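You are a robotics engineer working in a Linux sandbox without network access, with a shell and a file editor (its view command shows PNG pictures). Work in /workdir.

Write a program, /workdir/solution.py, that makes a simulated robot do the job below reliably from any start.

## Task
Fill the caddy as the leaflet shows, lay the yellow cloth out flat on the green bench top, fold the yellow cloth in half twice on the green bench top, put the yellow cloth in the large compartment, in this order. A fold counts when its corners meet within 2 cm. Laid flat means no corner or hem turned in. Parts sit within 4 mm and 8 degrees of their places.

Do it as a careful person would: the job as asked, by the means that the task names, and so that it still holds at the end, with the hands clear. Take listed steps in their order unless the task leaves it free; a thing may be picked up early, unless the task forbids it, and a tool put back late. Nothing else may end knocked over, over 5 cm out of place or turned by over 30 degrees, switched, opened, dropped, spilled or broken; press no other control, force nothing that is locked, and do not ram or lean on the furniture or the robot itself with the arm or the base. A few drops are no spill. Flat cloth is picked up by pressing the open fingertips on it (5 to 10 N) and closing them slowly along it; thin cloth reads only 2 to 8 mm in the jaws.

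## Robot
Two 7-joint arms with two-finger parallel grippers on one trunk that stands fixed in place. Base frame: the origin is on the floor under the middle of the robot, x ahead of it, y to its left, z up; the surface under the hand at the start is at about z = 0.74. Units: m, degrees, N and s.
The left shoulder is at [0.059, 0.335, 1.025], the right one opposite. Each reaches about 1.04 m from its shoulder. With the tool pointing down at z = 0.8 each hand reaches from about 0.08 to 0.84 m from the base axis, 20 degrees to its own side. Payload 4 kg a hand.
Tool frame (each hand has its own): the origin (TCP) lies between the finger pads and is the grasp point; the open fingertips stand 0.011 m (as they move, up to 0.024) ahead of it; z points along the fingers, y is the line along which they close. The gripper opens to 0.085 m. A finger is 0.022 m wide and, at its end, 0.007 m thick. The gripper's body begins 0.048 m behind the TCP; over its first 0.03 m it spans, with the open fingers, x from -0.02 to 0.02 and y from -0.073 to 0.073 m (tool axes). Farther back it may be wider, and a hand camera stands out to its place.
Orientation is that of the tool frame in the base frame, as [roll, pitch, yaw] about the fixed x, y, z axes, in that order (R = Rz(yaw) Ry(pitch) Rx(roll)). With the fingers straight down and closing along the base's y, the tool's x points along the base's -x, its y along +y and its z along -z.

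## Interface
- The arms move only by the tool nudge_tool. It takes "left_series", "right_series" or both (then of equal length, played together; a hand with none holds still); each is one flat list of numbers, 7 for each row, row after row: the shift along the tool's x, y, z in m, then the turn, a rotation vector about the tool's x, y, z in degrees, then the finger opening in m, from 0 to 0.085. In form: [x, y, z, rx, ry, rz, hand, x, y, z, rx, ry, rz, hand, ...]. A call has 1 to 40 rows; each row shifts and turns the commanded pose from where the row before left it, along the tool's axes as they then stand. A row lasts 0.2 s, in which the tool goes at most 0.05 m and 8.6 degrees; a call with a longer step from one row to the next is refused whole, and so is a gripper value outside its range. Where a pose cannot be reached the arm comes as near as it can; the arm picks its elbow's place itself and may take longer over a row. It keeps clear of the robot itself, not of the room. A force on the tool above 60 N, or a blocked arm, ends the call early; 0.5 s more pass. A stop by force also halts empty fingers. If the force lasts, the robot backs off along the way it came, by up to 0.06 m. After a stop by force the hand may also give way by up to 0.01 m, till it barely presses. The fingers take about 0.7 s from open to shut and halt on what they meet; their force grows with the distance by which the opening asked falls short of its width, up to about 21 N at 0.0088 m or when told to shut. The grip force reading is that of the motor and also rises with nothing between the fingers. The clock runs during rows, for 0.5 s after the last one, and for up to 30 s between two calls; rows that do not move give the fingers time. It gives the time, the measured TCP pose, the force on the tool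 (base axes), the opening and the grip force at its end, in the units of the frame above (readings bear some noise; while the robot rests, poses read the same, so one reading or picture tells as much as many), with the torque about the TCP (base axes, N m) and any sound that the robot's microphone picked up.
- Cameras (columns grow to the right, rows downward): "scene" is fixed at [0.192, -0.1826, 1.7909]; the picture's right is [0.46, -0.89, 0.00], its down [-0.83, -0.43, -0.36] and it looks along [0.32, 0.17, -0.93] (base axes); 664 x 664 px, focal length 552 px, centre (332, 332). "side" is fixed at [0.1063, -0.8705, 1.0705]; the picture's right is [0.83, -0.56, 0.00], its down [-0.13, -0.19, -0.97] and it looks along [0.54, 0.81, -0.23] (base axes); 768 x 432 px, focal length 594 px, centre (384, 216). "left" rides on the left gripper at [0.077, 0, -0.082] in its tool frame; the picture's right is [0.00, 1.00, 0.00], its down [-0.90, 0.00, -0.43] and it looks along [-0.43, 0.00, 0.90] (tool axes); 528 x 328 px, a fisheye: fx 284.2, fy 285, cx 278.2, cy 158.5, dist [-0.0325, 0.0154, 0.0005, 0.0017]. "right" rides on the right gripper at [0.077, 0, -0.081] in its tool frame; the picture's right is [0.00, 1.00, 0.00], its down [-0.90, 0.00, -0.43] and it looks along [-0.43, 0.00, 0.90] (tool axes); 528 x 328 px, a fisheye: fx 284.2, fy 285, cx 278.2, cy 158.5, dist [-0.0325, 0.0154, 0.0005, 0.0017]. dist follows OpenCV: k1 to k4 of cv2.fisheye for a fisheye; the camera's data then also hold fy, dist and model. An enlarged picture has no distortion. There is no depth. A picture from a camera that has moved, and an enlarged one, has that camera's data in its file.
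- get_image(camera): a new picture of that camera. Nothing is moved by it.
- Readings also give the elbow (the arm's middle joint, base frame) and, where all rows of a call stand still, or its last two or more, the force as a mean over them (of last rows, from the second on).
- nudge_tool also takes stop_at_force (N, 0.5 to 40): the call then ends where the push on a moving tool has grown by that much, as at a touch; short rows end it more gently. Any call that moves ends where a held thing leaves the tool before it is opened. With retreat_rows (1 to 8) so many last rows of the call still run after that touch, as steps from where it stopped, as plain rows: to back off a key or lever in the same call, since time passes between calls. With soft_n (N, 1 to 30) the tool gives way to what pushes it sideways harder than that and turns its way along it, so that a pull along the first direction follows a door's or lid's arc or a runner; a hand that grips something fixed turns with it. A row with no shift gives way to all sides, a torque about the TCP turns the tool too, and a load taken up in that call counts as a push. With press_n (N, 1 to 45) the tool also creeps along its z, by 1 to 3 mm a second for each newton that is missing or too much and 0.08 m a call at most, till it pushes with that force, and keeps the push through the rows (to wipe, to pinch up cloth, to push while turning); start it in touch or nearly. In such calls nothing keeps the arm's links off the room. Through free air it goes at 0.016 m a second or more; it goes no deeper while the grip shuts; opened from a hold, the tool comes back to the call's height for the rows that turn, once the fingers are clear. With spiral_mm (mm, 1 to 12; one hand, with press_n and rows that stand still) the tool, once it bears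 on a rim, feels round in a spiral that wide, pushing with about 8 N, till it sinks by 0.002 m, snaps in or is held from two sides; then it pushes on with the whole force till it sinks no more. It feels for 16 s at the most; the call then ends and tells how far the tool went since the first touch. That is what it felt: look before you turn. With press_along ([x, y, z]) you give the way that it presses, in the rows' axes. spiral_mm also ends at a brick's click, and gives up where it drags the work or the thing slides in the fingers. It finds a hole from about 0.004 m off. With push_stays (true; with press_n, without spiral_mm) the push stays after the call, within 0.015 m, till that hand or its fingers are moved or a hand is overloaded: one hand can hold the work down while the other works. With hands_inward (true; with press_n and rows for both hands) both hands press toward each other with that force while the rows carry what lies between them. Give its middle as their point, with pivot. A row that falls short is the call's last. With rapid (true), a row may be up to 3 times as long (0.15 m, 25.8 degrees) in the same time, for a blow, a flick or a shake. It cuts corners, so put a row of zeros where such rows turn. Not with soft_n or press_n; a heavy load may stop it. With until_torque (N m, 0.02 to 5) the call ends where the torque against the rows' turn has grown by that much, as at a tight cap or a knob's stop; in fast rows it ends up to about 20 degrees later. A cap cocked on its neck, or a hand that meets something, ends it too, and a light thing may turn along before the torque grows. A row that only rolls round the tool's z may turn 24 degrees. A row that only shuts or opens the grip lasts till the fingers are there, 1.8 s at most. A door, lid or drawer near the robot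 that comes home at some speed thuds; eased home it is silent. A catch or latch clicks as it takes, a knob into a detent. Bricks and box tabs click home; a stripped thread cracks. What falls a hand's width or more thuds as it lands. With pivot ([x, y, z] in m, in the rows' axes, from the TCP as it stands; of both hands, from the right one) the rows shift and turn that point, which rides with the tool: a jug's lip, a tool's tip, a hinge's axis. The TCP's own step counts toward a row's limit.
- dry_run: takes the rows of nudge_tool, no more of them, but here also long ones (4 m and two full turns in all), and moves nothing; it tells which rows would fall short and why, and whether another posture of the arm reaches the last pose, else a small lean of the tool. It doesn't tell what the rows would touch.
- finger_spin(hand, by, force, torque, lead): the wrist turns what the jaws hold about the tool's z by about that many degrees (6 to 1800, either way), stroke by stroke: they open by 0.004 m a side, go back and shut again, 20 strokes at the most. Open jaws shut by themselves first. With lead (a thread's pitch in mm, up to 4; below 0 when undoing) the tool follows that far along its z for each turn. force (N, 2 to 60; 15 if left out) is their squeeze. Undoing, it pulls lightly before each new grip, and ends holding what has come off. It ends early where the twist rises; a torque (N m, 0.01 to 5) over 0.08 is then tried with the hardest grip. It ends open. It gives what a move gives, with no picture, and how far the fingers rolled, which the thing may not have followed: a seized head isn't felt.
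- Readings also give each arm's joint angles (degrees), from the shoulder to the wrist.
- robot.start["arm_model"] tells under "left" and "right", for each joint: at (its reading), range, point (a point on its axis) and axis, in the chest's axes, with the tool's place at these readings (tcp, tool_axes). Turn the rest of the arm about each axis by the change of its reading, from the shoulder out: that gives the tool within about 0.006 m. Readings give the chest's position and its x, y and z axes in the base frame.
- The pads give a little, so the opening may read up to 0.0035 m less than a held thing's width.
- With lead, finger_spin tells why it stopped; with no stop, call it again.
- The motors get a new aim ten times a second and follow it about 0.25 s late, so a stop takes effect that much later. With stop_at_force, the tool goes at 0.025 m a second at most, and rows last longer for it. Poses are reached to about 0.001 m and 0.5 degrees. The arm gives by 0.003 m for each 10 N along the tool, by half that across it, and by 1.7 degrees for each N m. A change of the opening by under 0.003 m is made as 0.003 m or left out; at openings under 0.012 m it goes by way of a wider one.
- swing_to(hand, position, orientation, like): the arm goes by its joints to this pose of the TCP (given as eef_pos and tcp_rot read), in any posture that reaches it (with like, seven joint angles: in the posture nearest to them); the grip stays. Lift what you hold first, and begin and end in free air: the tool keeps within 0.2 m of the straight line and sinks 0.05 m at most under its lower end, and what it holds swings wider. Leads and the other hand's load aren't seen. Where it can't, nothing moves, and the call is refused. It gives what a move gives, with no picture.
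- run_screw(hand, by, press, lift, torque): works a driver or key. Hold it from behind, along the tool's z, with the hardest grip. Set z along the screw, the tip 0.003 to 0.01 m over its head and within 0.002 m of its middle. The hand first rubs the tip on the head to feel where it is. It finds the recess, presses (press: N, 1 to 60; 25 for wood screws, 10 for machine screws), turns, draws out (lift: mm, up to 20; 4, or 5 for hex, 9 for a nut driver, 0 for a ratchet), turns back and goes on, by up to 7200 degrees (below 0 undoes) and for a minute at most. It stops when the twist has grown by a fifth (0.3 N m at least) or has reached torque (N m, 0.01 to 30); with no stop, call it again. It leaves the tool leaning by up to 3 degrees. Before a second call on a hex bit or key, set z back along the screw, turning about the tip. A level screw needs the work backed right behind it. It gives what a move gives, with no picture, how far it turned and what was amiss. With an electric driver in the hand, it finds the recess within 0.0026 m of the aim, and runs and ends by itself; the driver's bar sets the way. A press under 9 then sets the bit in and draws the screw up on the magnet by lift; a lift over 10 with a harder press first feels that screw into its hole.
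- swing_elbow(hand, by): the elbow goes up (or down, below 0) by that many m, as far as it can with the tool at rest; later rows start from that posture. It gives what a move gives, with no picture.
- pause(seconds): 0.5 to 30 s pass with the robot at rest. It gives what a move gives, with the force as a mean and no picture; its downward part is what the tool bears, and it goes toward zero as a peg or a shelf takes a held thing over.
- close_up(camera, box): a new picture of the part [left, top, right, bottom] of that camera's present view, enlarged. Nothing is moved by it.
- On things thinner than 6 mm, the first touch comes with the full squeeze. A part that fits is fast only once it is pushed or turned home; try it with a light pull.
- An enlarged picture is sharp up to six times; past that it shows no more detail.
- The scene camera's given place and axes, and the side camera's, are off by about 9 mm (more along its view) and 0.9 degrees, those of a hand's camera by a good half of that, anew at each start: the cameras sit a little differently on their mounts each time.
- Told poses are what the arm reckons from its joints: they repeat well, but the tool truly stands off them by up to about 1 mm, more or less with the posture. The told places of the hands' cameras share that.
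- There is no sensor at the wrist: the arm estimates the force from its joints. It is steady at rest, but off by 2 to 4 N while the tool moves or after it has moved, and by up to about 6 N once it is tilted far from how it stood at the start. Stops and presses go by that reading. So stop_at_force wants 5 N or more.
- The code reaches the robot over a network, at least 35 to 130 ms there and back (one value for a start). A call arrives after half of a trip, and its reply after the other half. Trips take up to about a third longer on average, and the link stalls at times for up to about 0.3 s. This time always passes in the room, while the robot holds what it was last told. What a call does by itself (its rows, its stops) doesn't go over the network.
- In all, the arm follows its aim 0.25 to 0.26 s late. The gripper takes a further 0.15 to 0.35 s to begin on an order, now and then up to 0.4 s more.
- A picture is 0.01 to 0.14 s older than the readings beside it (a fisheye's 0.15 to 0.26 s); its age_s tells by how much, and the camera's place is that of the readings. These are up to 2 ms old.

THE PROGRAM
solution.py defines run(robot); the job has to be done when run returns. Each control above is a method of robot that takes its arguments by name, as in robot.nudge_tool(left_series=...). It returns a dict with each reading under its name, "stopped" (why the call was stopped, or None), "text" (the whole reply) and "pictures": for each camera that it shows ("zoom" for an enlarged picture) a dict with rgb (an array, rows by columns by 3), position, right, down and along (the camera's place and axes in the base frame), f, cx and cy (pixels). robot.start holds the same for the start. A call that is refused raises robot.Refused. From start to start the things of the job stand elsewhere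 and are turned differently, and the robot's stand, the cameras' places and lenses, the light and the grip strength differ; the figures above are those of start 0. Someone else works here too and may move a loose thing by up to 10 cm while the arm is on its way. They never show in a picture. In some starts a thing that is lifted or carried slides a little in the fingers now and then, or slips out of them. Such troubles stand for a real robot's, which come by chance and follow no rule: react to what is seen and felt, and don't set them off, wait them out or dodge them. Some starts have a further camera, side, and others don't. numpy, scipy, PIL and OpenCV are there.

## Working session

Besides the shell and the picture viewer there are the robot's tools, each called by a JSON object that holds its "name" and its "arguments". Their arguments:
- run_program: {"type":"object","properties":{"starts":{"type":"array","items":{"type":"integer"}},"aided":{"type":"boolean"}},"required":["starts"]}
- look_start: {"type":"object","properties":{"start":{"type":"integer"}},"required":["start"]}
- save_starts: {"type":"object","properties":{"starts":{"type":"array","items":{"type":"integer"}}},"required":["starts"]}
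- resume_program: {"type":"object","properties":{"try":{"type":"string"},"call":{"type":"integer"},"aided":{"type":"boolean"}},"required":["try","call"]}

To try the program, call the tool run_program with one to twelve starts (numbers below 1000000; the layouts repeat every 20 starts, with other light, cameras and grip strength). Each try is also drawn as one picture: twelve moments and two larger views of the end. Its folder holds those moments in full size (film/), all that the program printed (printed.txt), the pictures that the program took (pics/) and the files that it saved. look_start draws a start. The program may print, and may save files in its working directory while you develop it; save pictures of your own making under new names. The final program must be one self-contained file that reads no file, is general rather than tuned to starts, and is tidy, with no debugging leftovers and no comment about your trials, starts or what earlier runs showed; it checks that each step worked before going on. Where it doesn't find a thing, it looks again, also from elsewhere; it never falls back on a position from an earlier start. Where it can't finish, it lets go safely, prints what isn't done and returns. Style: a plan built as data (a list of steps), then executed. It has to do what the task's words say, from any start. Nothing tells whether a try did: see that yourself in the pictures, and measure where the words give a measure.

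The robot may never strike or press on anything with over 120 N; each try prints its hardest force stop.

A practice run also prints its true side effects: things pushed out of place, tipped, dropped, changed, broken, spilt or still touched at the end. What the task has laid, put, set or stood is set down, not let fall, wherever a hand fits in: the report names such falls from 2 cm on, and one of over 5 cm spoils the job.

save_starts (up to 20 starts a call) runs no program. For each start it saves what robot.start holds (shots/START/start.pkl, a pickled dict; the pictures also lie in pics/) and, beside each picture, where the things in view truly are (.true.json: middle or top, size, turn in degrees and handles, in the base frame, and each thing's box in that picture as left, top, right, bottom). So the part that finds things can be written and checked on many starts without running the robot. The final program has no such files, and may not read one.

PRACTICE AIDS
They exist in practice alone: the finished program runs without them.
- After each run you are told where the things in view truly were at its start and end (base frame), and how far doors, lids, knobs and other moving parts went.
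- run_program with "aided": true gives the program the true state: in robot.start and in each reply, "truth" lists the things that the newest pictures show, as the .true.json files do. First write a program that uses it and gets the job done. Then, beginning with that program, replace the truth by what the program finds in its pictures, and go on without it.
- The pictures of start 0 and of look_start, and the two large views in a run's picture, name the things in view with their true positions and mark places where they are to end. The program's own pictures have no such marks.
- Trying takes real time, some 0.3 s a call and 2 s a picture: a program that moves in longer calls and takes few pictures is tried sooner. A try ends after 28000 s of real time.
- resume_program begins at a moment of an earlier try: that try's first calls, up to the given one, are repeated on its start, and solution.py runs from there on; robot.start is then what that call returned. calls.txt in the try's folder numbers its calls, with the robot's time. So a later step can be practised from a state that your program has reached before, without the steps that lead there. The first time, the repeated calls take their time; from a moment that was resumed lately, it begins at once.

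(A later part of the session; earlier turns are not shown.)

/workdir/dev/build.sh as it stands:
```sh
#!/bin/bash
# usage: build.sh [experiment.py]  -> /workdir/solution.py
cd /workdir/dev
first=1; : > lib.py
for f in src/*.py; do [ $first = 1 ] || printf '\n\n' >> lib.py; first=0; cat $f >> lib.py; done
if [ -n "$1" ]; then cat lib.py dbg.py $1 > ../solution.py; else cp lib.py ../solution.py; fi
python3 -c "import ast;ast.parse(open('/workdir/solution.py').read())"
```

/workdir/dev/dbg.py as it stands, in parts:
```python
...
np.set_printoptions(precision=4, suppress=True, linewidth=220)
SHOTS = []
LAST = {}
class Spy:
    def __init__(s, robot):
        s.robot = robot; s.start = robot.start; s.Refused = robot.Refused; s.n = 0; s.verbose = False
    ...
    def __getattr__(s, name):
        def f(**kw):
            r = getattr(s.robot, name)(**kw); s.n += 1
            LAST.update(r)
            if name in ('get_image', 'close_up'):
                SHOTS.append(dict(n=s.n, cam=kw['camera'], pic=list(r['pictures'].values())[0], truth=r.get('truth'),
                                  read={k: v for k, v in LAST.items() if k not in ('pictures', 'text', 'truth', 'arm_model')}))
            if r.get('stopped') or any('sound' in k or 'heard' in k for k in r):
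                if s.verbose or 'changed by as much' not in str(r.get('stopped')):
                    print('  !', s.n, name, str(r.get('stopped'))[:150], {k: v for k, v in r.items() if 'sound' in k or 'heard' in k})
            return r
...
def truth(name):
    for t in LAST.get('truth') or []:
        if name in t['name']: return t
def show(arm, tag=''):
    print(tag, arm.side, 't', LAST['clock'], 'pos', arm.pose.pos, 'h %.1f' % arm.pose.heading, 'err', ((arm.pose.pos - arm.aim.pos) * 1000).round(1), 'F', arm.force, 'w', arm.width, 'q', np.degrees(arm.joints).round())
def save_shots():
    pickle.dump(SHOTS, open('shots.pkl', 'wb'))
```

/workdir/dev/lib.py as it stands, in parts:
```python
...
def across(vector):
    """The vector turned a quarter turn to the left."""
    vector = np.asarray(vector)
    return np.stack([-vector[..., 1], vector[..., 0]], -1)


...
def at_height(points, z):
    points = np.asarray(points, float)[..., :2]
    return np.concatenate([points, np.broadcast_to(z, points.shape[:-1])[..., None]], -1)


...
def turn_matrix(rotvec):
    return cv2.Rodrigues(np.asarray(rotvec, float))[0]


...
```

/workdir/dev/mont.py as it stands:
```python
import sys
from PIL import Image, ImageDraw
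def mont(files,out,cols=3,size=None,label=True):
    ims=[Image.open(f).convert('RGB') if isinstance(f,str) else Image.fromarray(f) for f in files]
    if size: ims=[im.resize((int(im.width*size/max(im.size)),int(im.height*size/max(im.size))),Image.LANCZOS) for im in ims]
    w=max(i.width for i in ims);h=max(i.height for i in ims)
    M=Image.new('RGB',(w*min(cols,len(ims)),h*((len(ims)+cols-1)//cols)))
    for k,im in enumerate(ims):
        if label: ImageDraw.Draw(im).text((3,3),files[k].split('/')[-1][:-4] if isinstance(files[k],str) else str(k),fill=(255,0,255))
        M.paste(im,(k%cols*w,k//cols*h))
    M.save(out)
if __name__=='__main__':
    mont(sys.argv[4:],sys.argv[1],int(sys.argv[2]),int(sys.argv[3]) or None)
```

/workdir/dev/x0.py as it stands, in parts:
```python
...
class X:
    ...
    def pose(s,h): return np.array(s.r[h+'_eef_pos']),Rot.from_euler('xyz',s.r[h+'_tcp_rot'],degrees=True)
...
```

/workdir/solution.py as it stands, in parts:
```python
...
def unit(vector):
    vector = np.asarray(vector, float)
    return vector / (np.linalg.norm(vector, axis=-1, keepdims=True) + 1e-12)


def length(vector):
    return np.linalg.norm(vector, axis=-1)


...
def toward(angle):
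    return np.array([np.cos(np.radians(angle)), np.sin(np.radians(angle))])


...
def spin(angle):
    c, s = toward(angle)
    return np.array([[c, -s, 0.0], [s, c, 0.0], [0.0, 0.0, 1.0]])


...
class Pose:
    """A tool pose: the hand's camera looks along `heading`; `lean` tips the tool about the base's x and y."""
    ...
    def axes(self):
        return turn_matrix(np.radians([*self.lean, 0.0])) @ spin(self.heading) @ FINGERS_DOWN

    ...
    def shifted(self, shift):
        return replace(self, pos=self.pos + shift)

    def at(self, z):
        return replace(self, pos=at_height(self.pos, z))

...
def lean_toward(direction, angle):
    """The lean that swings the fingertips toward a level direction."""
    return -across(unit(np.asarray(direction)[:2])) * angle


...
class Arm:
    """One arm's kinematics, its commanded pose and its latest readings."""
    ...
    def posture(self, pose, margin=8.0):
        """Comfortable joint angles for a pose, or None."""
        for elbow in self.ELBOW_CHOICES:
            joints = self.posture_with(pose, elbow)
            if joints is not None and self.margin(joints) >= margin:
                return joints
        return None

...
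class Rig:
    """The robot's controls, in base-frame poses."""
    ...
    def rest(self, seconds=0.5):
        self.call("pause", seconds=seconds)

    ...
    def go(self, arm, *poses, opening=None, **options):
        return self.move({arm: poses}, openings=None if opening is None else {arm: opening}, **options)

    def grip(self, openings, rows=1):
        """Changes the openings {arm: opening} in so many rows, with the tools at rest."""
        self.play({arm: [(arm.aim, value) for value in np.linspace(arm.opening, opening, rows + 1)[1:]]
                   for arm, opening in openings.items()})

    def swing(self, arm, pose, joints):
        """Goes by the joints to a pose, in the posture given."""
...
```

{"name": "run_program", "arguments": {"starts": [1,2,5,11]}}

```text
start 1: the program ran to its end; ended at 45 s after 11 calls; force stops 0; side effects: none; picture: runs/004_start1/film.png
truly, at the start (base frame, m): wooden caddy middle [0.545, -0.225, 0.755], turned -17.0 degrees; divider middle [0.344, 0.277, 0.758], turned -97.0 degrees; cream shoe brush middle [0.54, 0.05, 0.759], turned 87.0 degrees; black shoe brush middle [0.375, 0.109, 0.759], turned 164.0 degrees; round dauber middle [0.487, 0.207, 0.758], turned 11.0 degrees; red wax tin middle [0.355, 0.504, 0.752], turned -139.0 degrees; yellow cloth middle [0.608, 0.293, 0.762], its own corners [[0.59, 0.291, 0.741], [0.63, 0.202, 0.742], [0.544, 0.363, 0.753], [0.584, 0.399, 0.742]], 18% lying open; green bench top top [0.63, 0.0, 0.74], turned -90.0 degrees; large compartment top [0.562, -0.168, 0.746], turned -17.0 degrees; shoe care set leaflet middle [0.824, 0.038, 0.873], turned -88.0 degrees
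truly, at the end (base frame, m): wooden caddy middle [0.545, -0.225, 0.755], turned -17.0 degrees; divider middle [0.344, 0.277, 0.758], turned -97.0 degrees; cream shoe brush middle [0.54, 0.05, 0.759], turned 87.0 degrees; black shoe brush middle [0.375, 0.109, 0.759], turned 164.0 degrees; round dauber middle [0.487, 0.207, 0.758], turned 11.0 degrees; red wax tin middle [0.355, 0.504, 0.752], turned -139.0 degrees; yellow cloth middle [0.608, 0.293, 0.762], its own corners [[0.59, 0.291, 0.741], [0.63, 0.202, 0.742], [0.544, 0.363, 0.753], [0.584, 0.399, 0.742]], 18% lying open; green bench top top [0.63, 0.0, 0.74], turned -90.0 degrees; large compartment top [0.562, -0.168, 0.746], turned -17.0 degrees
start left t 0.0 pos [0.5307 0.329  0.9971] h -0.1 err [0. 0. 0.] F [0. 0. 0.] w 0.0851 q [  37.   34.   63.   86.  -30.   79. -152.]
[-95.   2. -30.  91.   1.  88. 135.]
park left t 15.2 pos [0.1898 0.6199 1.125 ] h 110.1 err [ 0.  -0.1  0.3] F [-0.9  0.1 -1.3] w 0.0851 q [-80.   1. -14.  91.   0.  88. 136.]
start right t 15.2 pos [ 0.4387 -0.1369  1.0557] h -0.1 err [0. 0. 0.] F [ 0.4 -0.7 -0.5] w 0.0851 q [  1.  20. -36.  85.  12.  79. 142.]
[-95.   1. -30.  91.   1.  88. 135.]
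park right t 20.1 pos [ 0.1897 -0.6206  1.1247] h -110.0 err [-0.3 -0.6  0. ] F [ 1.6 -0.4 -1.1] w 0.0851 q [-86.   1. -20.  91.   0.  88. 136.]
go right t 23.1 pos [ 0.3998 -0.2999  0.9994] h -90.0 err [-0.2  0.1 -0.6] F [ 1.6 -0.4 -0.4] w 0.0851 q [-44.  16. -61. 106.  16.  67.  68.]
zero right t 23.9 pos [ 0.3997 -0.3003  0.9997] h -90.0 err [-0.3 -0.3 -0.3] F [ 1.35 -0.35 -0.38] w 0.0851 q [-44.  16. -61. 106.  16.  67.  68.]
rest right t 24.9 pos [ 0.3997 -0.3003  0.9997] h -90.0 err [-0.3 -0.3 -0.3] F [ 1.39 -0.36 -0.36] w 0.0851 q [-44.  16. -61. 106.  16.  67.  68.]
go right t 29.1 pos [0.4499 0.0002 0.9492] h 160.0 err [-0.1  0.2 -0.8] F [ 1.37 -0.55  0.52] w 0.0851 q [ 25.  35. -26.  81.  16.  68. -73.]
rest right t 30.1 pos [0.4499 0.0002 0.9493] h 160.1 err [-0.1  0.2 -0.7] F [ 1.18 -0.52  0.22] w 0.0851 q [ 25.  35. -26.  81.  16.  68. -73.]
swing right t 42.3 pos [ 0.4997 -0.3998  0.9498] h -20.1 err [-0.3  0.2 -0.2] F [ 2.1  0.4 -0.1] w 0.0851 q [-30.  27. -30.  94.  15.  63. 155.]
.1]
right_wrist_torque: [-0.23, 0.18, -0.15]
right_grip_width: 0.0851
right_finger_force: 0.2
right_joint angles: [-29.8, 27.1, -30.5, 94.1, 15.1, 63.0, 155.1]
right_elbow: [0.2212, -0.429, 1.401]
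chest position: [-0.0001, -0.0, 1.0247]
chest axes: [[1.0, 0.0, 0.0], [0.0, 1.0, 0.0], [0.0, 0.0, 1.0]]
rest right t 43.4 pos [ 0.4998 -0.3997  0.9499] h -20.1 err [-0.2  0.3 -0.1] F [ 2.15  0.4  -0.06] w 0.0851 q [-30.  27. -30.  94.  15.  63. 155.]
grip right t 44.9 pos [ 0.4997 -0.3997  0.9499] h -20.1 err [-0.3  0.3 -0.1] F [ 2.16  0.42 -0.05] w 0.0397 q [-30.  27. -30.  94.  15.  63. 155.]

start 2: the program ran to its end; ended at 42 s after 11 calls; force stops 0; side effects: none; picture: runs/004_start2/film.png
truly, at the start (base frame, m): wooden caddy middle [0.426, -0.245, 0.755], turned 64.0 degrees; divider middle [0.369, 0.212, 0.758], turned -70.0 degrees; cream shoe brush middle [0.225, 0.081, 0.759], turned -91.0 degrees; black shoe brush middle [0.323, 0.056, 0.759], turned -178.0 degrees; round dauber middle [0.47, 0.406, 0.758], turned -27.0 degrees; red wax tin middle [0.275, 0.501, 0.752], turned 153.0 degrees; yellow cloth middle [0.497, 0.269, 0.757], its own corners [[0.524, 0.267, 0.741], [0.511, 0.145, 0.746], [0.447, 0.297, 0.753], [0.546, 0.389, 0.741]], 22% lying open; green bench top top [0.53, 0.0, 0.74], turned -90.0 degrees; large compartment top [0.373, -0.219, 0.746], turned 64.0 degrees; shoe care set leaflet middle [0.753, -0.013, 0.873], turned -91.0 degrees
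truly, at the end (base frame, m): wooden caddy middle [0.426, -0.245, 0.755], turned 64.0 degrees; divider middle [0.369, 0.212, 0.758], turned -70.0 degrees; cream shoe brush middle [0.225, 0.081, 0.759], turned -91.0 degrees; black shoe brush middle [0.323, 0.056, 0.759], turned -178.0 degrees; round dauber middle [0.47, 0.406, 0.758], turned -27.0 degrees; red wax tin middle [0.275, 0.501, 0.752], turned 153.0 degrees; yellow cloth middle [0.497, 0.269, 0.757], its own corners [[0.524, 0.267, 0.741], [0.511, 0.145, 0.746], [0.447, 0.297, 0.753], [0.546, 0.389, 0.741]], 22% lying open; green bench top top [0.53, 0.0, 0.74], turned -90.0 degrees; large compartment top [0.373, -0.219, 0.746], turned 64.0 degrees
start left t 0.0 pos [0.4761 0.262  1.075 ] h -0.0 err [0. 0. 0.] F [0. 0. 0.] w 0.0852 q [140. -45.  82.  85.  45.  99. 128.]
[-95.   1. -30.  91.   1.  88. 135.]
park left t 11.0 pos [0.19   0.62   1.1243] h 109.8 err [ 0.1  0.  -0.3] F [0.2 0.5 0.9] w 0.0852 q [-73.   0.  -7.  92.   0.  88. 136.]
start right t 11.0 pos [ 0.4469 -0.1085  1.0712] h 0.0 err [ 0.  -0.1  0. ] F [-0.9 -1.1  0.6] w 0.0852 q [ 11.  21. -29.  78.  10.  83. 141.]
[-95.   1. -30.  91.   1.  88. 135.]
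park right t 16.3 pos [ 0.1897 -0.6197  1.1244] h -110.0 err [-0.2  0.3 -0.2] F [ 1.7 -0.1  2. ] w 0.0852 q [-84.   1. -18.  91.   0.  88. 136.]
go right t 19.6 pos [ 0.4005 -0.2997  0.9997] h -90.0 err [ 0.5  0.3 -0.3] F [-0.7  0.3 -0.6] w 0.0852 q [-40.  14. -55. 106.  13.  66.  71.]
zero right t 20.4 pos [ 0.4003 -0.3001  0.9999] h -90.0 err [ 0.3 -0.1 -0.1] F [-0.74  0.27 -0.56] w 0.0852 q [-40.  14. -55. 106.  13.  66.  71.]
rest right t 21.5 pos [ 0.4003 -0.3001  0.9999] h -90.0 err [ 0.3 -0.1 -0.1] F [-0.72  0.27 -0.56] w 0.0852 q [-40.  14. -55. 106.  13.  66.  71.]
go right t 25.7 pos [ 0.4503 -0.0001  0.9499] h 160.0 err [ 0.3 -0.1 -0.1] F [-0.09 -0.54  0.98] w 0.0852 q [ 26.  34. -24.  80.  14.  68. -72.]
rest right t 26.8 pos [ 0.4503 -0.0002  0.95  ] h 160.0 err [ 0.3 -0.2  0. ] F [-0.15 -0.29  0.57] w 0.0852 q [ 26.  34. -24.  80.  14.  68. -71.]
swing right t 39.0 pos [ 0.4999 -0.4007  0.9499] h -20.3 err [-0.1 -0.7 -0.1] F [ 0.1 -0.7 -0.1] w 0.0852 q [-30.  27. -31.  94.  15.  63. 155.]
-0.1]
right_wrist_torque: [0.13, -0.16, 0.05]
right_grip_width: 0.0852
right_finger_force: 0.1
right_joint angles: [-30.2, 27.1, -30.6, 94.1, 14.9, 62.8, 155.2]
right_elbow: [0.22, -0.4301, 1.4009]
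chest position: [-0.0001, 0.0, 1.0246]
chest axes: [[1.0, 0.0, 0.0], [0.0, 1.0, 0.0], [0.0, 0.0, 1.0]]
rest right t 40.0 pos [ 0.5    -0.4006  0.9498] h -19.8 err [ 0.  -0.6 -0.2] F [0.68 0.28 0.24] w 0.0852 q [-30.  27. -31.  94.  15.  63. 156.]
grip right t 41.6 pos [ 0.5    -0.4006  0.9498] h -19.8 err [ 0.  -0.6 -0.2] F [0.68 0.3  0.24] w 0.0396 q [-30.  27. -31.  94.  15.  63. 156.]

start 5: the program ran to its end; ended at 45 s after 11 calls; force stops 0; side effects: none; picture: runs/004_start5/film.png
truly, at the start (base frame, m): wooden caddy middle [0.418, -0.523, 0.755], turned -146.0 degrees; divider middle [0.271, 0.152, 0.758], turned -96.0 degrees; cream shoe brush middle [0.409, -0.051, 0.759], turned 18.0 degrees; black shoe brush middle [0.399, 0.128, 0.759], turned 69.0 degrees; round dauber middle [0.237, -0.037, 0.758], turned 106.0 degrees; red wax tin middle [0.269, 0.315, 0.752], turned 5.0 degrees; yellow cloth middle [0.506, 0.152, 0.761], its own corners [[0.505, 0.169, 0.741], [0.49, 0.051, 0.743], [0.631, 0.133, 0.741], [0.509, 0.293, 0.742]], 28% lying open; green bench top top [0.53, -0.15, 0.74], turned -90.0 degrees; large compartment top [0.451, -0.571, 0.746], turned -146.0 degrees; shoe care set leaflet middle [0.748, -0.258, 0.873], turned -91.0 degrees
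truly, at the end (base frame, m): wooden caddy middle [0.418, -0.523, 0.755], turned -146.0 degrees; divider middle [0.271, 0.152, 0.758], turned -96.0 degrees; cream shoe brush middle [0.409, -0.051, 0.759], turned 18.0 degrees; black shoe brush middle [0.399, 0.128, 0.759], turned 69.0 degrees; round dauber middle [0.237, -0.037, 0.758], turned 106.0 degrees; red wax tin middle [0.269, 0.315, 0.752], turned 5.0 degrees; yellow cloth middle [0.506, 0.152, 0.761], its own corners [[0.505, 0.169, 0.741], [0.49, 0.051, 0.743], [0.631, 0.133, 0.741], [0.509, 0.293, 0.742]], 28% lying open; green bench top top [0.53, -0.15, 0.74], turned -90.0 degrees; large compartment top [0.451, -0.571, 0.746], turned -146.0 degrees; shoe care set leaflet middle [0.748, -0.258, 0.873], turned -91.0 degrees
start left t 0.0 pos [0.5385 0.073  1.0561] h 0.1 err [0. 0. 0.] F [0. 0. 0.] w 0.0852 q [ 16.  35. -26.  58.  15.  89. 142.]
[-95.   1. -30.  91.   1.  88. 135.]
park left t 5.5 pos [0.1899 0.6194 1.1251] h 110.0 err [ 0.  -0.5  0.3] F [ 0.3 -1.5 -1. ] w 0.0852 q [-86.   1. -20.  91.   0.  88. 136.]
start right t 5.5 pos [ 0.5188 -0.5028  1.0371] h 0.0 err [0. 0. 0.] F [0.6 0.6 0.1] w 0.0852 q [   6.   30.   46.   76.  -21.   83. -142.]
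[-95.   1. -30.  91.   1.  88. 135.]
park right t 20.2 pos [ 0.1901 -0.6197  1.1243] h -110.1 err [ 0.2  0.4 -0.5] F [-0.7 -2.2  1.4] w 0.0852 q [-83.   1. -17.  91.   0.  88. 136.]
go right t 23.4 pos [ 0.4006 -0.2996  0.9997] h -90.0 err [ 0.6  0.4 -0.3] F [-0.4 -0.1 -0.1] w 0.0852 q [-40.  14. -54. 106.  12.  66.  71.]
zero right t 24.2 pos [ 0.4003 -0.3001  0.9997] h -90.0 err [ 0.3 -0.1 -0.3] F [-0.43 -0.03 -0.03] w 0.0852 q [-40.  14. -54. 106.  12.  66.  71.]
rest right t 25.2 pos [ 0.4003 -0.3001  0.9997] h -90.0 err [ 0.3 -0.1 -0.3] F [-0.43 -0.05 -0.02] w 0.0852 q [-40.  14. -54. 106.  12.  66.  71.]
go right t 29.4 pos [ 0.4507 -0.0007  0.9494] h 159.9 err [ 0.7 -0.7 -0.6] F [-1.27 -0.72 -0.66] w 0.0852 q [ 26.  34. -23.  80.  14.  68. -71.]
rest right t 30.5 pos [ 0.4506 -0.0008  0.9496] h 159.9 err [ 0.6 -0.8 -0.4] F [-1.46 -0.75 -0.71] w 0.0852 q [ 26.  34. -23.  80.  14.  68. -71.]
swing right t 42.6 pos [ 0.5003 -0.3998  0.9504] h -20.2 err [0.3 0.2 0.4] F [-0.4 -1.1 -1. ] w 0.0852 q [-30.  27. -31.  94.  16.  63. 155.]

right_wrist_torque: [0.15, 0.07, 0.15]
right_grip_width: 0.0852
right_finger_force: 0.1
right_joint angles: [-30.5, 27.4, -31.4, 93.8, 15.5, 63.3, 154.7]
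right_elbow: [0.2212, -0.4319, 1.4002]
chest position: [-0.0001, -0.0001, 1.0248]
chest axes: [[1.0, 0.0, 0.0], [0.0, 1.0, 0.0], [0.0, 0.0, 1.0]]
rest right t 43.7 pos [ 0.5003 -0.3998  0.9505] h -20.2 err [0.3 0.2 0.5] F [-0.49 -1.14 -1.  ] w 0.0852 q [-30.  27. -31.  94.  16.  63. 155.]
grip right t 45.1 pos [ 0.5003 -0.3998  0.9505] h -20.2 err [0.3 0.2 0.5] F [-0.49 -1.12 -0.99] w 0.0396 q [-30.  27. -31.  94.  16.  63. 155.]

start 11: the program ran to its end; ended at 40 s after 11 calls; force stops 0; side effects: none; picture: runs/004_start11/film.png
truly, at the start (base frame, m): wooden caddy middle [0.471, -0.528, 0.755], turned 65.0 degrees; divider middle [0.266, 0.101, 0.758], turned -99.0 degrees; cream shoe brush middle [0.426, -0.169, 0.759], turned -79.0 degrees; black shoe brush middle [0.305, -0.064, 0.759], turned -12.0 degrees; round dauber middle [0.44, 0.214, 0.758], turned 63.0 degrees; red wax tin middle [0.48, 0.025, 0.752], turned -126.0 degrees; yellow cloth middle [0.55, 0.234, 0.76], its own corners [[0.534, 0.249, 0.741], [0.546, 0.14, 0.742], [0.53, 0.33, 0.76], [0.524, 0.332, 0.741]], 19% lying open; green bench top top [0.53, -0.1, 0.74], turned -90.0 degrees; large compartment top [0.417, -0.503, 0.746], turned 65.0 degrees; shoe care set leaflet middle [0.723, -0.061, 0.873], turned -99.0 degrees
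truly, at the end (base frame, m): wooden caddy middle [0.471, -0.528, 0.755], turned 65.0 degrees; divider middle [0.266, 0.101, 0.758], turned -99.0 degrees; cream shoe brush middle [0.426, -0.169, 0.759], turned -79.0 degrees; black shoe brush middle [0.305, -0.064, 0.759], turned -12.0 degrees; round dauber middle [0.44, 0.214, 0.758], turned 63.0 degrees; red wax tin middle [0.48, 0.025, 0.752], turned -126.0 degrees; yellow cloth middle [0.55, 0.234, 0.76], its own corners [[0.534, 0.249, 0.741], [0.546, 0.14, 0.742], [0.53, 0.33, 0.76], [0.524, 0.332, 0.741]], 19% lying open; green bench top top [0.53, -0.1, 0.74], turned -90.0 degrees; large compartment top [0.417, -0.503, 0.746], turned 65.0 degrees; shoe care set leaflet middle [0.723, -0.061, 0.873], turned -99.0 degrees
start left t 0.0 pos [0.5306 0.118  0.993 ] h -0.0 err [0. 0. 0.] F [0. 0. 0.] w 0.0853 q [  6.  35. -34.  74.  19.  77. 141.]
[-95.   1. -30.  91.   1.  88. 135.]
park left t 5.1 pos [0.1897 0.6202 1.1248] h 109.9 err [-0.3  0.2  0.1] F [ 1.9  0.2 -0.7] w 0.0853 q [-86.   1. -20.  91.   0.  88. 136.]
start right t 5.1 pos [ 0.4296 -0.3341  1.0822] h -0.0 err [0.  0.1 0. ] F [ 0.  -1.3 -0.6] w 0.0853 q [120. -38.  78.  93.  38.  95. 138.]
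[-95.   2. -30.  91.   1.  88. 135.]
park right t 15.2 pos [ 0.1901 -0.6201  1.1248] h -110.1 err [-0.1 -0.1  0.1] F [1.9 0.9 0.5] w 0.0853 q [-71.   1.  -6.  91.   0.  88. 136.]
go right t 18.4 pos [ 0.3998 -0.2997  0.9998] h -90.0 err [-0.2  0.3 -0.2] F [-0.4 -1.1  0.2] w 0.0853 q [-32.  12. -44. 106.   9.  66.  75.]
zero right t 19.2 pos [ 0.3997 -0.2997  0.9998] h -90.0 err [-0.3  0.3 -0.2] F [-0.31 -1.08  0.25] w 0.0853 q [-32.  12. -44. 106.   9.  66.  75.]
rest right t 20.2 pos [ 0.3998 -0.2998  0.9998] h -90.0 err [-0.2  0.2 -0.2] F [-0.32 -1.08  0.25] w 0.0853 q [-32.  12. -44. 106.   9.  66.  75.]
go right t 24.4 pos [ 0.4503 -0.      0.9494] h 159.8 err [ 0.3 -0.  -0.6] F [ 0.15 -0.38 -1.39] w 0.0853 q [ 31.  33. -16.  81.   9.  68. -68.]
rest right t 25.5 pos [ 0.4503 -0.0001  0.9494] h 159.8 err [ 0.3 -0.1 -0.6] F [-0.03 -0.58 -1.43] w 0.0853 q [ 31.  33. -16.  81.   9.  68. -68.]
swing right t 37.5 pos [ 0.4998 -0.4001  0.95  ] h -20.2 err [-0.2 -0.1  0. ] F [-0.3  0.4 -0.4] w 0.0853 q [-30.  27. -31.  94.  15.  63. 155.]
.4]
right_wrist_torque: [0.09, -0.05, -0.06]
right_grip_width: 0.0853
right_finger_force: 0.1
right_joint angles: [-30.5, 27.1, -31.1, 94.2, 15.2, 62.8, 154.9]
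right_elbow: [0.2198, -0.4312, 1.401]
chest position: [0.0001, -0.0, 1.0247]
chest axes: [[1.0, 0.0, 0.0], [0.0, 1.0, 0.0], [0.0, 0.0, 1.0]]
rest right t 38.5 pos [ 0.4999 -0.4001  0.9501] h -20.2 err [-0.1 -0.1  0.1] F [-0.25  0.45 -0.4 ] w 0.0853 q [-30.  27. -31.  94.  15.  63. 155.]
grip right t 39.9 pos [ 0.4999 -0.4     0.95  ] h -20.2 err [-0.1  0.   0. ] F [-0.25  0.45 -0.41] w 0.04 q [-30.  27. -31.  94.  15.  63. 155.]
```

```bash
cd /workdir/dev
python3 - <<'EOF'
s=open('dbg.py').read()
s=s.replace("SHOTS = []","SHOTS = []\nLOG = open('log.txt', 'w')\ndef log(*a):\n    print('[%.0f]' % LAST.get('clock', 0), *a, file=LOG, flush=True)")
s=s.replace("print('  !'","log('  !'").replace("    print(tag, arm.side, 't', LAST['clock'],","    log(tag, arm.side,")
open('dbg.py','w').write(s)
EOF
cat > e2.py <<'EOF'
def park(rig,arm):
    p=Pose(arm.shoulder+[0.13,arm.sign*0.29,0.10],arm.sign*110)
    rig.swing(arm,p,arm.posture(p))
def view_pose(target,dist,heading,pitch=0):
    p=Pose(np.zeros(3),heading,lean_toward(toward(heading),pitch))
    along=p.axes@unit([-0.30,0,0.95])
    return p.shifted(target-dist*along-p.axes@[0.077,0,-0.082])
def run(robot):
    robot=Spy(robot); rig=Rig(robot)
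    for arm in rig.arms.values(): park(rig,arm)
    robot.get_image(camera='scene')
    T={t['name']:t for t in robot.start['truth']}
    c=np.array(T['wooden caddy']['centre']); yaw=T['wooden caddy']['yaw']
    pk=c+spin(yaw)@[0,-0.10,0]
    for arm in (rig.right,rig.left):
        g=np.array(T['green bench top']['top'])
        rig.go(arm,Pose(np.array([g[0]-0.12,arm.sign*0.35,1.05]),arm.sign*90))
        rig.go(arm,Pose(np.array([g[0]-0.12,0.0,0.92]),arm.sign*270 if arm is rig.right else 90),still=2)
        for o in (0.085,0.04,0.0):
            rig.grip({arm:o}); rig.rest()
            robot.close_up(camera=arm.side,box=[110,140,446,328] if o>0.05 else [190,170,366,328])
        rig.grip({arm:0.085})
        rig.go(arm,arm.aim.at(1.05))
        for h in (30,100,170,240,310):
            for tgt,d,pitch in ((c,0.42,-10),(pk,0.24,0),(pk,0.26,-22)):
                p=view_pose(tgt,d,arm.sign*h,pitch)
                if d<0.3 and toward(arm.sign*h)[0]<-0.5 and pk[0]>g[0]: continue
                try: rig.go(arm,p,still=3)
                except Trouble as e: log(e); continue
                show(arm)
                if length(arm.pose.pos-p.pos)<0.01:
                    robot.close_up(camera=arm.side,box=[130,0,426,296] if d>0.3 else [120,0,436,316])
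            rig.go(arm,arm.aim.at(max(arm.aim.pos[2],1.0)))
        park(rig,arm)
    save_shots()
EOF
./build.sh e2.py
```

```text
(no output)
```

{"name": "run_program", "arguments": {"starts": [4,9,17], "aided": true}}

```text
start 4: the program crashed; ended at 130 s after 67 calls; force stops 0; side effects: none; picture: runs/005_start4/film.png
truly, at the start (base frame, m): wooden caddy middle [0.527, -0.278, 0.755], turned -108.0 degrees; divider middle [0.335, 0.296, 0.758], turned -75.0 degrees; cream shoe brush middle [0.571, 0.109, 0.759], turned -140.0 degrees; black shoe brush middle [0.465, -0.034, 0.759], turned -154.0 degrees; round dauber middle [0.42, 0.352, 0.758], turned 33.0 degrees; red wax tin middle [0.488, 0.203, 0.752], turned 8.0 degrees; yellow cloth middle [0.638, 0.288, 0.759], its own corners [[0.618, 0.305, 0.741], [0.627, 0.179, 0.743], [0.753, 0.353, 0.749], [0.637, 0.41, 0.742]], 24% lying open; green bench top top [0.63, 0.0, 0.74], turned -90.0 degrees; large compartment top [0.583, -0.297, 0.746], turned -108.0 degrees; shoe care set leaflet middle [0.85, -0.01, 0.873], turned -91.0 degrees
truly, at the end (base frame, m): wooden caddy middle [0.527, -0.278, 0.755], turned -108.0 degrees; divider middle [0.335, 0.296, 0.758], turned -75.0 degrees; cream shoe brush middle [0.571, 0.109, 0.759], turned -140.0 degrees; black shoe brush middle [0.465, -0.034, 0.759], turned -154.0 degrees; round dauber middle [0.42, 0.352, 0.758], turned 33.0 degrees; red wax tin middle [0.488, 0.203, 0.752], turned 8.0 degrees; yellow cloth middle [0.638, 0.288, 0.759], its own corners [[0.618, 0.305, 0.741], [0.627, 0.179, 0.743], [0.753, 0.353, 0.749], [0.637, 0.41, 0.742]], 24% lying open; green bench top top [0.63, 0.0, 0.74], turned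 -90.0 degrees; large compartment top [0.583, -0.297, 0.746], turned -108.0 degrees
Traceback (most recent call last):
  File "solution.py", line 374, in run
    rig.go(arm,arm.aim.at(max(arm.aim.pos[2],1.0)))
    ~~~~~~^^^^^^^^^^^^^^^^^^^^^^^^^^^^^^^^^^^^^^^^^
  File "solution.py", line 295, in go
    return self.move({arm: poses}, openings=None if opening is None else {arm: opening}, **options)
           ~~~~~~~~~^^^^^^^^^^^^^^^^^^^^^^^^^^^^^^^^^^^^^^^^^^^^^^^^^^^^^^^^^^^^^^^^^^^^^^^^^^^^^^^
  File "solution.py", line 285, in move
    raise Trouble(f"the {arm.side} arm cannot reach {np.round(goal.pos, 3)}")
<run_path>.Trouble: the left arm cannot reach [ 0.436 -0.245  1.   ]

start 9: the program crashed; ended at 42 s after 22 calls; force stops 0; side effects: none; picture: runs/005_start9/film.png
truly, at the start (base frame, m): wooden caddy middle [0.527, -0.234, 0.755], turned 147.0 degrees; divider middle [0.389, 0.277, 0.758], turned -109.0 degrees; cream shoe brush middle [0.551, 0.116, 0.759], turned 174.0 degrees; black shoe brush middle [0.48, 0.384, 0.759], turned -89.0 degrees; round dauber middle [0.349, 0.03, 0.758], turned 6.0 degrees; red wax tin middle [0.516, 0.484, 0.752], turned 22.0 degrees; yellow cloth middle [0.638, 0.288, 0.759], its own corners [[0.618, 0.305, 0.741], [0.627, 0.179, 0.743], [0.753, 0.353, 0.749], [0.637, 0.41, 0.742]], 24% lying open; green bench top top [0.63, 0.0, 0.74], turned -90.0 degrees; large compartment top [0.495, -0.284, 0.746], turned 147.0 degrees; shoe care set leaflet middle [0.86, 0.053, 0.873], turned -92.0 degrees
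truly, at the end (base frame, m): wooden caddy middle [0.527, -0.234, 0.755], turned 147.0 degrees; divider middle [0.389, 0.277, 0.758], turned -109.0 degrees; cream shoe brush middle [0.551, 0.116, 0.759], turned 174.0 degrees; black shoe brush middle [0.48, 0.384, 0.759], turned -89.0 degrees; round dauber middle [0.349, 0.03, 0.758], turned 6.0 degrees; red wax tin middle [0.516, 0.484, 0.752], turned 22.0 degrees; yellow cloth middle [0.638, 0.288, 0.759], its own corners [[0.618, 0.305, 0.741], [0.627, 0.179, 0.743], [0.753, 0.353, 0.749], [0.637, 0.41, 0.742]], 24% lying open; green bench top top [0.63, 0.0, 0.74], turned -90.0 degrees; large compartment top [0.495, -0.284, 0.746], turned 147.0 degrees; shoe care set leaflet middle [0.86, 0.053, 0.873], turned -92.0 degrees
Traceback (most recent call last):
  File "solution.py", line 374, in run
    rig.go(arm,arm.aim.at(max(arm.aim.pos[2],1.0)))
    ~~~~~~^^^^^^^^^^^^^^^^^^^^^^^^^^^^^^^^^^^^^^^^^
  File "solution.py", line 295, in go
    return self.move({arm: poses}, openings=None if opening is None else {arm: opening}, **options)
           ~~~~~~~~~^^^^^^^^^^^^^^^^^^^^^^^^^^^^^^^^^^^^^^^^^^^^^^^^^^^^^^^^^^^^^^^^^^^^^^^^^^^^^^^
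  File "solution.py", line 285, in move
    raise Trouble(f"the {arm.side} arm cannot reach {np.round(goal.pos, 3)}")
<run_path>.Trouble: the right arm cannot reach [ 0.634 -0.181  1.   ]

start 17: the program crashed; ended at 119 s after 69 calls; force stops 0; side effects: none; picture: runs/005_start17/film.png
truly, at the start (base frame, m): wooden caddy middle [0.475, -0.3, 0.755], turned -160.0 degrees; divider middle [0.343, 0.365, 0.758], turned -95.0 degrees; cream shoe brush middle [0.541, 0.014, 0.759], turned -104.0 degrees; black shoe brush middle [0.524, 0.171, 0.759], turned -69.0 degrees; round dauber middle [0.539, 0.319, 0.758], turned -122.0 degrees; red wax tin middle [0.375, 0.007, 0.752], turned -155.0 degrees; yellow cloth middle [0.638, 0.288, 0.759], its own corners [[0.618, 0.305, 0.741], [0.627, 0.179, 0.743], [0.753, 0.353, 0.749], [0.637, 0.41, 0.742]], 24% lying open; green bench top top [0.63, 0.0, 0.74], turned -90.0 degrees; large compartment top [0.495, -0.356, 0.746], turned -160.0 degrees; shoe care set leaflet middle [0.833, 0.082, 0.873], turned -85.0 degrees
truly, at the end (base frame, m): wooden caddy middle [0.475, -0.3, 0.755], turned -160.0 degrees; divider middle [0.343, 0.365, 0.758], turned -95.0 degrees; cream shoe brush middle [0.541, 0.014, 0.759], turned -104.0 degrees; black shoe brush middle [0.524, 0.171, 0.759], turned -69.0 degrees; round dauber middle [0.539, 0.319, 0.758], turned -122.0 degrees; red wax tin middle [0.375, 0.007, 0.752], turned -155.0 degrees; yellow cloth middle [0.638, 0.288, 0.759], its own corners [[0.618, 0.305, 0.741], [0.627, 0.179, 0.743], [0.753, 0.353, 0.749], [0.637, 0.41, 0.742]], 24% lying open; green bench top top [0.63, 0.0, 0.74], turned -90.0 degrees; large compartment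 top [0.495, -0.356, 0.746], turned -160.0 degrees; shoe care set leaflet middle [0.833, 0.082, 0.873], turned -85.0 degrees
Traceback (most recent call last):
  File "solution.py", line 374, in run
    rig.go(arm,arm.aim.at(max(arm.aim.pos[2],1.0)))
    ~~~~~~^^^^^^^^^^^^^^^^^^^^^^^^^^^^^^^^^^^^^^^^^
  File "solution.py", line 295, in go
    return self.move({arm: poses}, openings=None if opening is None else {arm: opening}, **options)
           ~~~~~~~~~^^^^^^^^^^^^^^^^^^^^^^^^^^^^^^^^^^^^^^^^^^^^^^^^^^^^^^^^^^^^^^^^^^^^^^^^^^^^^^^
  File "solution.py", line 285, in move
    raise Trouble(f"the {arm.side} arm cannot reach {np.round(goal.pos, 3)}")
<run_path>.Trouble: the left arm cannot reach [ 0.494 -0.176  1.   ]
```

```bash
cd /workdir; for d in $(ls -d runs/* | tail -3); do echo $d; grep -c pos $d/log.txt; grep -v pos $d/log.txt | cut -c1-150|head -5; done; python3 dev/mont.py my/a.png 6 300 $(ls $(ls -d runs/* | tail -1)/pics/*zoom.png)
```

```text
runs/005_start17
17
[114] the left arm cannot reach [ 0.481 -0.297  1.077]
runs/005_start4
16
[127] the left arm cannot reach [ 0.533 -0.275  1.077]
[130] the left arm cannot reach [ 0.485 -0.217  0.909]
runs/005_start9
3
```

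View /workdir/my/a.png

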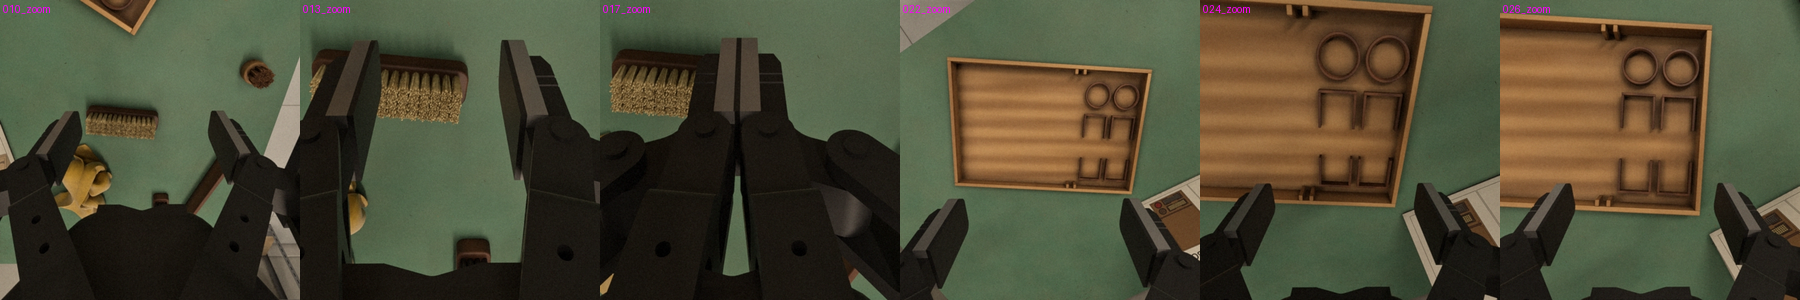

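```bash
cd /workdir/dev; cat > src/20_camera.py <<'EOF'
# ---------------------------------------------------------------- cameras

class View:
    """A picture with its camera; `mount` corrects the told pose (shift and turn, in the camera's axes)."""

    def __init__(self, picture, mount=np.zeros(6)):
        self.picture = picture
        self.rgb = picture["rgb"]
        told = np.array([picture["right"], picture["down"], picture["along"]]).T
        left, _, right = np.linalg.svd(told)
        self.told_axes, self.told_origin = left @ right, np.array(picture["position"], float)
        self.focal = np.array([picture["f"], picture.get("fy", picture["f"])])
        self.centre = np.array([picture["cx"], picture["cy"]]) - 0.5
        self.fisheye = picture.get("dist") if picture.get("model") == "fisheye" else None
        self.remount(mount)

    def remount(self, mount):
        self.origin = self.told_origin + self.told_axes @ mount[:3]
        self.axes = self.told_axes @ turn_matrix(mount[3:])
        return self

    def _stretch(self, angle):
        return 1 + sum(k * angle ** (2 * n + 2) for n, k in enumerate(self.fisheye))

    def project(self, points):
        local = (np.asarray(points) - self.origin) @ self.axes
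        flat = local[..., :2] / np.maximum(local[..., 2:], 1e-3)
        if self.fisheye is not None:
            radius = length(flat)[..., None] + 1e-9
            angle = np.arctan(radius)
            flat = flat * angle * self._stretch(angle) / radius
        return flat * self.focal + self.centre

    def rays(self, pixels):
        flat = (np.asarray(pixels, float) - self.centre) / self.focal
        if self.fisheye is not None:
            radius = length(flat)[..., None] + 1e-9
            angle = radius
            for _ in range(5):
                angle = radius / self._stretch(angle)
            flat = flat * np.tan(angle) / radius
        return at_height(flat, 1.0) @ self.axes.T

    def on_level(self, pixels, z):
        rays = self.rays(pixels)
        return self.origin + rays * (z - self.origin[2]) / np.minimum(rays[..., 2:], -1e-3)

    def contains(self, pixels, border=3):
        size = np.array(self.rgb.shape[1::-1])
        return np.all((pixels >= border) & (pixels <= size - 1 - border), axis=-1)


def sample(image, pixels):
    """Bilinear samples of an image at (column, row) positions."""
    flat = np.asarray(pixels, np.float32).reshape(-1, 2)
    padded = np.resize(flat, (-(-len(flat) // 512), 512, 2))
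    values = cv2.remap(image, padded, None, cv2.INTER_LINEAR, borderMode=cv2.BORDER_CONSTANT)
    return values.reshape(-1, *image.shape[2:])[:len(flat)].reshape(*np.shape(pixels)[:-1], *image.shape[2:])


def snap_to_edges(view, image, points, tangents, inward, reach):
    """Finds, near each model point, the step up of `image` toward `inward`.

    Returns the pixels found, the picture's normals there and the steepness of each step.
    """
    pixels = view.project(points)
    along = unit(view.project(points + 1e-3 * tangents) - pixels)
    normals = across(along)
    normals *= np.sign(np.sum(normals * (view.project(points + 1e-3 * inward) - pixels), -1))[:, None]
    offsets = np.arange(-np.ceil(reach) - 2, np.ceil(reach) + 2.1, 0.5)
    grid = pixels[:, None] + offsets[:, None] * normals[:, None]
    profiles = np.mean([sample(image, grid + slide * along[:, None]) for slide in (-2, -1, 0, 1, 2)], axis=0)
    slope = ndimage.gaussian_filter1d(profiles, 1.3, axis=1, order=1, mode="nearest")
    peaks = (slope >= np.roll(slope, 1, 1)) & (slope >= np.roll(slope, -1, 1)) & (np.abs(offsets) <= reach)
    best = np.argmax(np.where(peaks, slope, 0) * np.exp(-0.5 * (offsets / reach) ** 2), axis=1)
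    best = np.clip(best, 1, len(offsets) - 2)
    rows = np.arange(len(points))
    before, top, after = (slope[rows, best + k] for k in (-1, 0, 1))
    fine = np.clip(0.25 * (before - after) / np.minimum(before - 2 * top + after, -1e-9), -0.5, 0.5)
    seen = peaks[rows, best] & view.contains(grid[:, 0]) & view.contains(grid[:, -1])
    return pixels + (offsets[best] + fine)[:, None] * normals, normals, np.where(seen, 2 * top, 0.0)
EOF
./build.sh
cat > util.py <<'EOF'
from lib import *
import json,glob,pickle,os
from PIL import Image
from mont import mont
np.set_printoptions(precision=4,suppress=True,linewidth=220)
def loadpic(f):
    p=json.load(open(f[:-4]+'.json')); p['rgb']=np.array(Image.open(f).convert('RGB')); p['file']=f; return p
def runpics(d,pat='*'): return [loadpic(f) for f in sorted(glob.glob(f'/workdir/runs/{d}/pics/{pat}.png'),key=lambda f:int(os.path.basename(f).split('_')[0]))]
def start_truth(i):
    T={}
    for f in glob.glob(f'/workdir/shots/{i}/pics/*.true.json'):
        for t in json.load(open(f))['things']: T[t['name']]=t
    return T
def dots(im,uv,col=(0,255,255),k=1):
    for u in uv:
        if np.all(np.abs(u)<5000): cv2.circle(im,(int(round(((u[0]+.5)*k-.5)*16)),int(round(((u[1]+.5)*k-.5)*16))),16,col,-1,cv2.LINE_AA,4)
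EOF
cat > /tmp/ba.py <<'EOF'
import sys; sys.path.insert(0,'/workdir/dev')
from util import *
names='W L t zt  px py1 py2 pl pw rt zr gap  rx ry1 ry2 ri ro zq  sy sg st sd zs'.split()
g0=np.array([.114,.172,.006,.770, -.029,-.085,-.137,.0615,.019,.0025,.756,.02, .069,-.085,-.137,.0195,.022,.756, -.050,.005,.005,.008,.770])
def model(g):
    G=dict(zip(names,g)); P=[];T=[];N=[];K=[]
    def seg(a,b,z,inw,kind,n):
        a=np.array(a);b=np.array(b)
        for s in (np.arange(n)+.5)/n: P.append([*(a+s*(b-a)),z]);T.append([*unit(b-a),0]);N.append([*inw,0]);K.append(kind)
    W,L,t=G['W'],G['L'],G['t']
    for s in (1,-1):
        seg((s*W,-L+.01),(s*W,L-.01),G['zt'],(-s,0),0,40); seg((-W+.01,s*L),(W-.01,s*L),G['zt'],(0,-s),0,26)
        seg((s*(W-t),-L+.01),(s*(W-t),L-.01),G['zt'],(s,0),1,40); seg((-W+.01,s*(L-t)),(W-.01,s*(L-t)),G['zt'],(0,s),1,26)
        for py in (G['py1'],G['py2']):
            px,pl,pw,rt=G['px'],G['pl'],G['pw'],G['rt']
            seg((px+s*pl,py-.014),(px+s*pl,py+.014),G['zr'],(-s,0),2,5); seg((px+s*(pl+rt),py-.014),(px+s*(pl+rt),py+.014),G['zr'],(s,0),2,5)
            for u in (1,-1):
                seg((px+s*.025,py+u*pw),(px+s*.055,py+u*pw),G['zr'],(0,-u),2,5); seg((px+s*.025,py+u*(pw+rt)),(px+s*.055,py+u*(pw+rt)),G['zr'],(0,u),2,5)
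        for u in (1,-1):
            x0,x1=s*(W-t-.003),s*(W-t-.005)
            seg((x0,G['sy']+u*G['sg']),(x1,G['sy']+u*G['sg']),G['zs'],(0,u),4,2); seg((x0,G['sy']+u*(G['sg']+G['st'])),(x1,G['sy']+u*(G['sg']+G['st'])),G['zs'],(0,-u),4,2)
    for ry in (G['ry1'],G['ry2']):
        for a in range(0,360,15):
            d=toward(a)
            for r,sg in ((G['ri'],-1),(G['ro'],1)):
                P.append([*(np.array([G['rx'],ry])+r*d),G['zq']]);T.append([*across(d),0]);N.append([*(sg*d),0]);K.append(3)
    return np.array(P),np.array(T),np.array(N),np.array(K)
sets=[]
for d,i in (('005_start4',4),('005_start17',17)):
    ps=runpics(d,'*zoom'); T=start_truth(i)['wooden caddy']
    vs=[View(p) for p in ps[3:18]]; print([int(v.focal[0]) for v in map(View,ps)])
    sets.append((vs,np.array([*T['centre'][:2],np.radians(T['yaw'])])))
def place(c,P): return P@spin(np.degrees(c[2])).T+[c[0],c[1],0]
g=g0.copy(); M=[np.zeros(6) for s in sets]; C=[s[1].copy() for s in sets]
for it,(reach,kinds,free) in enumerate([(25,[0],0),(12,[0],0),(6,[0,1],0),(3,[0,1],0),(4,[0,1,2,3,4],1),(3,[0,1,2,3,4],1),(2,[0,1,2,3,4],1),(2,[0,1,2,3,4],1)]):
    P,T,N,K=model(g); obs=[]
    for si,(vs,_) in enumerate(sets):
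        R=spin(np.degrees(C[si][2]))
        for v in vs:
            v.remount(M[si]); f=v.rgb.astype(np.float32)
            img=f[...,0] if reach<10 else f[...,0]-f[...,1]
            Pw=place(C[si],P); Nw=N@R.T
            ok=np.isin(K,kinds)
            far=np.sum(Nw*(Pw-v.origin),-1)>0.01
            ok&=~np.isin(K,[2,3])|far
            uv,n,s=snap_to_edges(v,img,Pw,T@R.T,Nw,reach)
            ok&=(s>4)&(uv[:,1]<330)
            obs.append((si,v,np.where(ok)[0],uv[ok],n[ok]))
    def res(x):
        gg=g0+x[18:] if free else g; P=model(gg)[0]; out=[]
        for si,v,idx,uv,n in obs:
            v.remount(x[si*9:si*9+6]); out.append(np.sum((v.project(place(x[si*9+6:si*9+9],P[idx]))-uv)*n,-1))
        if free: out.append(x[18:]*np.array([1e6 if k in('zt',) else 50 for k in names]))
        return np.concatenate(out)
    x=np.concatenate([M[0],C[0],M[1],C[1]]+([g-g0] if free else []))
    r=least_squares(res,x,loss='cauchy',f_scale=max(0.4,reach/6),x_scale=0.01,max_nfev=15); x=r.x
    M=[x[0:6],x[9:15]];C=[x[6:9],x[15:18]]
    if free: g=g0+x[18:]
    print(it,len(r.fun),np.median(np.abs(r.fun)).round(3))
for m,c,s in zip(M,C,sets): print(m[:3]*1000,np.degrees(m[3:]),c[:2],np.degrees(c[2]),s[1][:2],np.degrees(s[1][2]))
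print({k:round(float(v)*1000,2) for k,v in zip(names,g)})
P=model(g)[0]
print([round(float(np.median(np.abs(np.sum((v.project(place(C[si],P[idx]))-uv)*n,-1)))),2) for si,v,idx,uv,n in obs])
ims=[]
for si,v,idx,uv,n in (obs[1],obs[20]):
    im=cv2.resize(v.rgb,None,fx=2,fy=2,interpolation=cv2.INTER_CUBIC); dots(im,v.project(place(C[si],P)),k=2); ims.append(im[:700])
mont(ims,'/workdir/my/a.png',2)
pickle.dump((M,C,g),open('/tmp/ba.pkl','wb'))
EOF
time python3 /tmp/ba.py
```

```text
[328, 709, 709, 396, 364, 364, 396, 364, 364, 396, 364, 364, 396, 364, 364, 396, 364, 364, 328, 709, 709, 364]
[328, 709, 709, 396, 364, 364, 396, 364, 364, 396, 364, 364, 396, 364, 364, 396, 364, 364, 328, 709, 709, 364, 364]
0 1881 0.186
1 1973 0.177
2 4067 0.214
3 4081 0.209
4 6957 0.212
5 7007 0.199
6 6849 0.19
7 6861 0.191
[ 4.1724 -3.9557 -3.7483] [-0.4382 -0.3626 -1.3318] [ 0.5275 -0.2771] -108.04609865208774 [ 0.527 -0.278] -108.0
[-1.997  -1.9571 -3.4971] [-0.0904 -0.0054 -0.546 ] [ 0.475  -0.3003] -160.43342849547201 [ 0.475 -0.3  ] -160.0
{'W': 113.89, 'L': 171.89, 't': 5.72, 'zt': 770.0, 'px': -28.62, 'py1': -86.15, 'py2': -137.2, 'pl': 59.26, 'pw': 18.18, 'rt': 3.68, 'zr': 754.9, 'gap': 20.0, 'rx': 67.77, 'ry1': -87.22, 'ry2': -137.76, 'ri': 20.18, 'ro': 22.01, 'zq': 752.9, 'sy': -52.0, 'sg': 4.55, 'st': 4.89, 'sd': 8.0, 'zs': 769.59}
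[0.16, 0.39, 0.21, 0.17, 0.2, 0.12, 0.12, 0.19, 0.39, 0.17, 0.19, 0.3, 0.16, 0.24, 0.34, 0.11, 0.22, 0.35, 0.15, 0.25, 0.29, 0.15, 0.3, 0.2, 0.11, 0.21, 0.14, 0.22, 0.17, 0.42]
real	0m24.733s
user	0m31.242s
sys	0m0.164s
```

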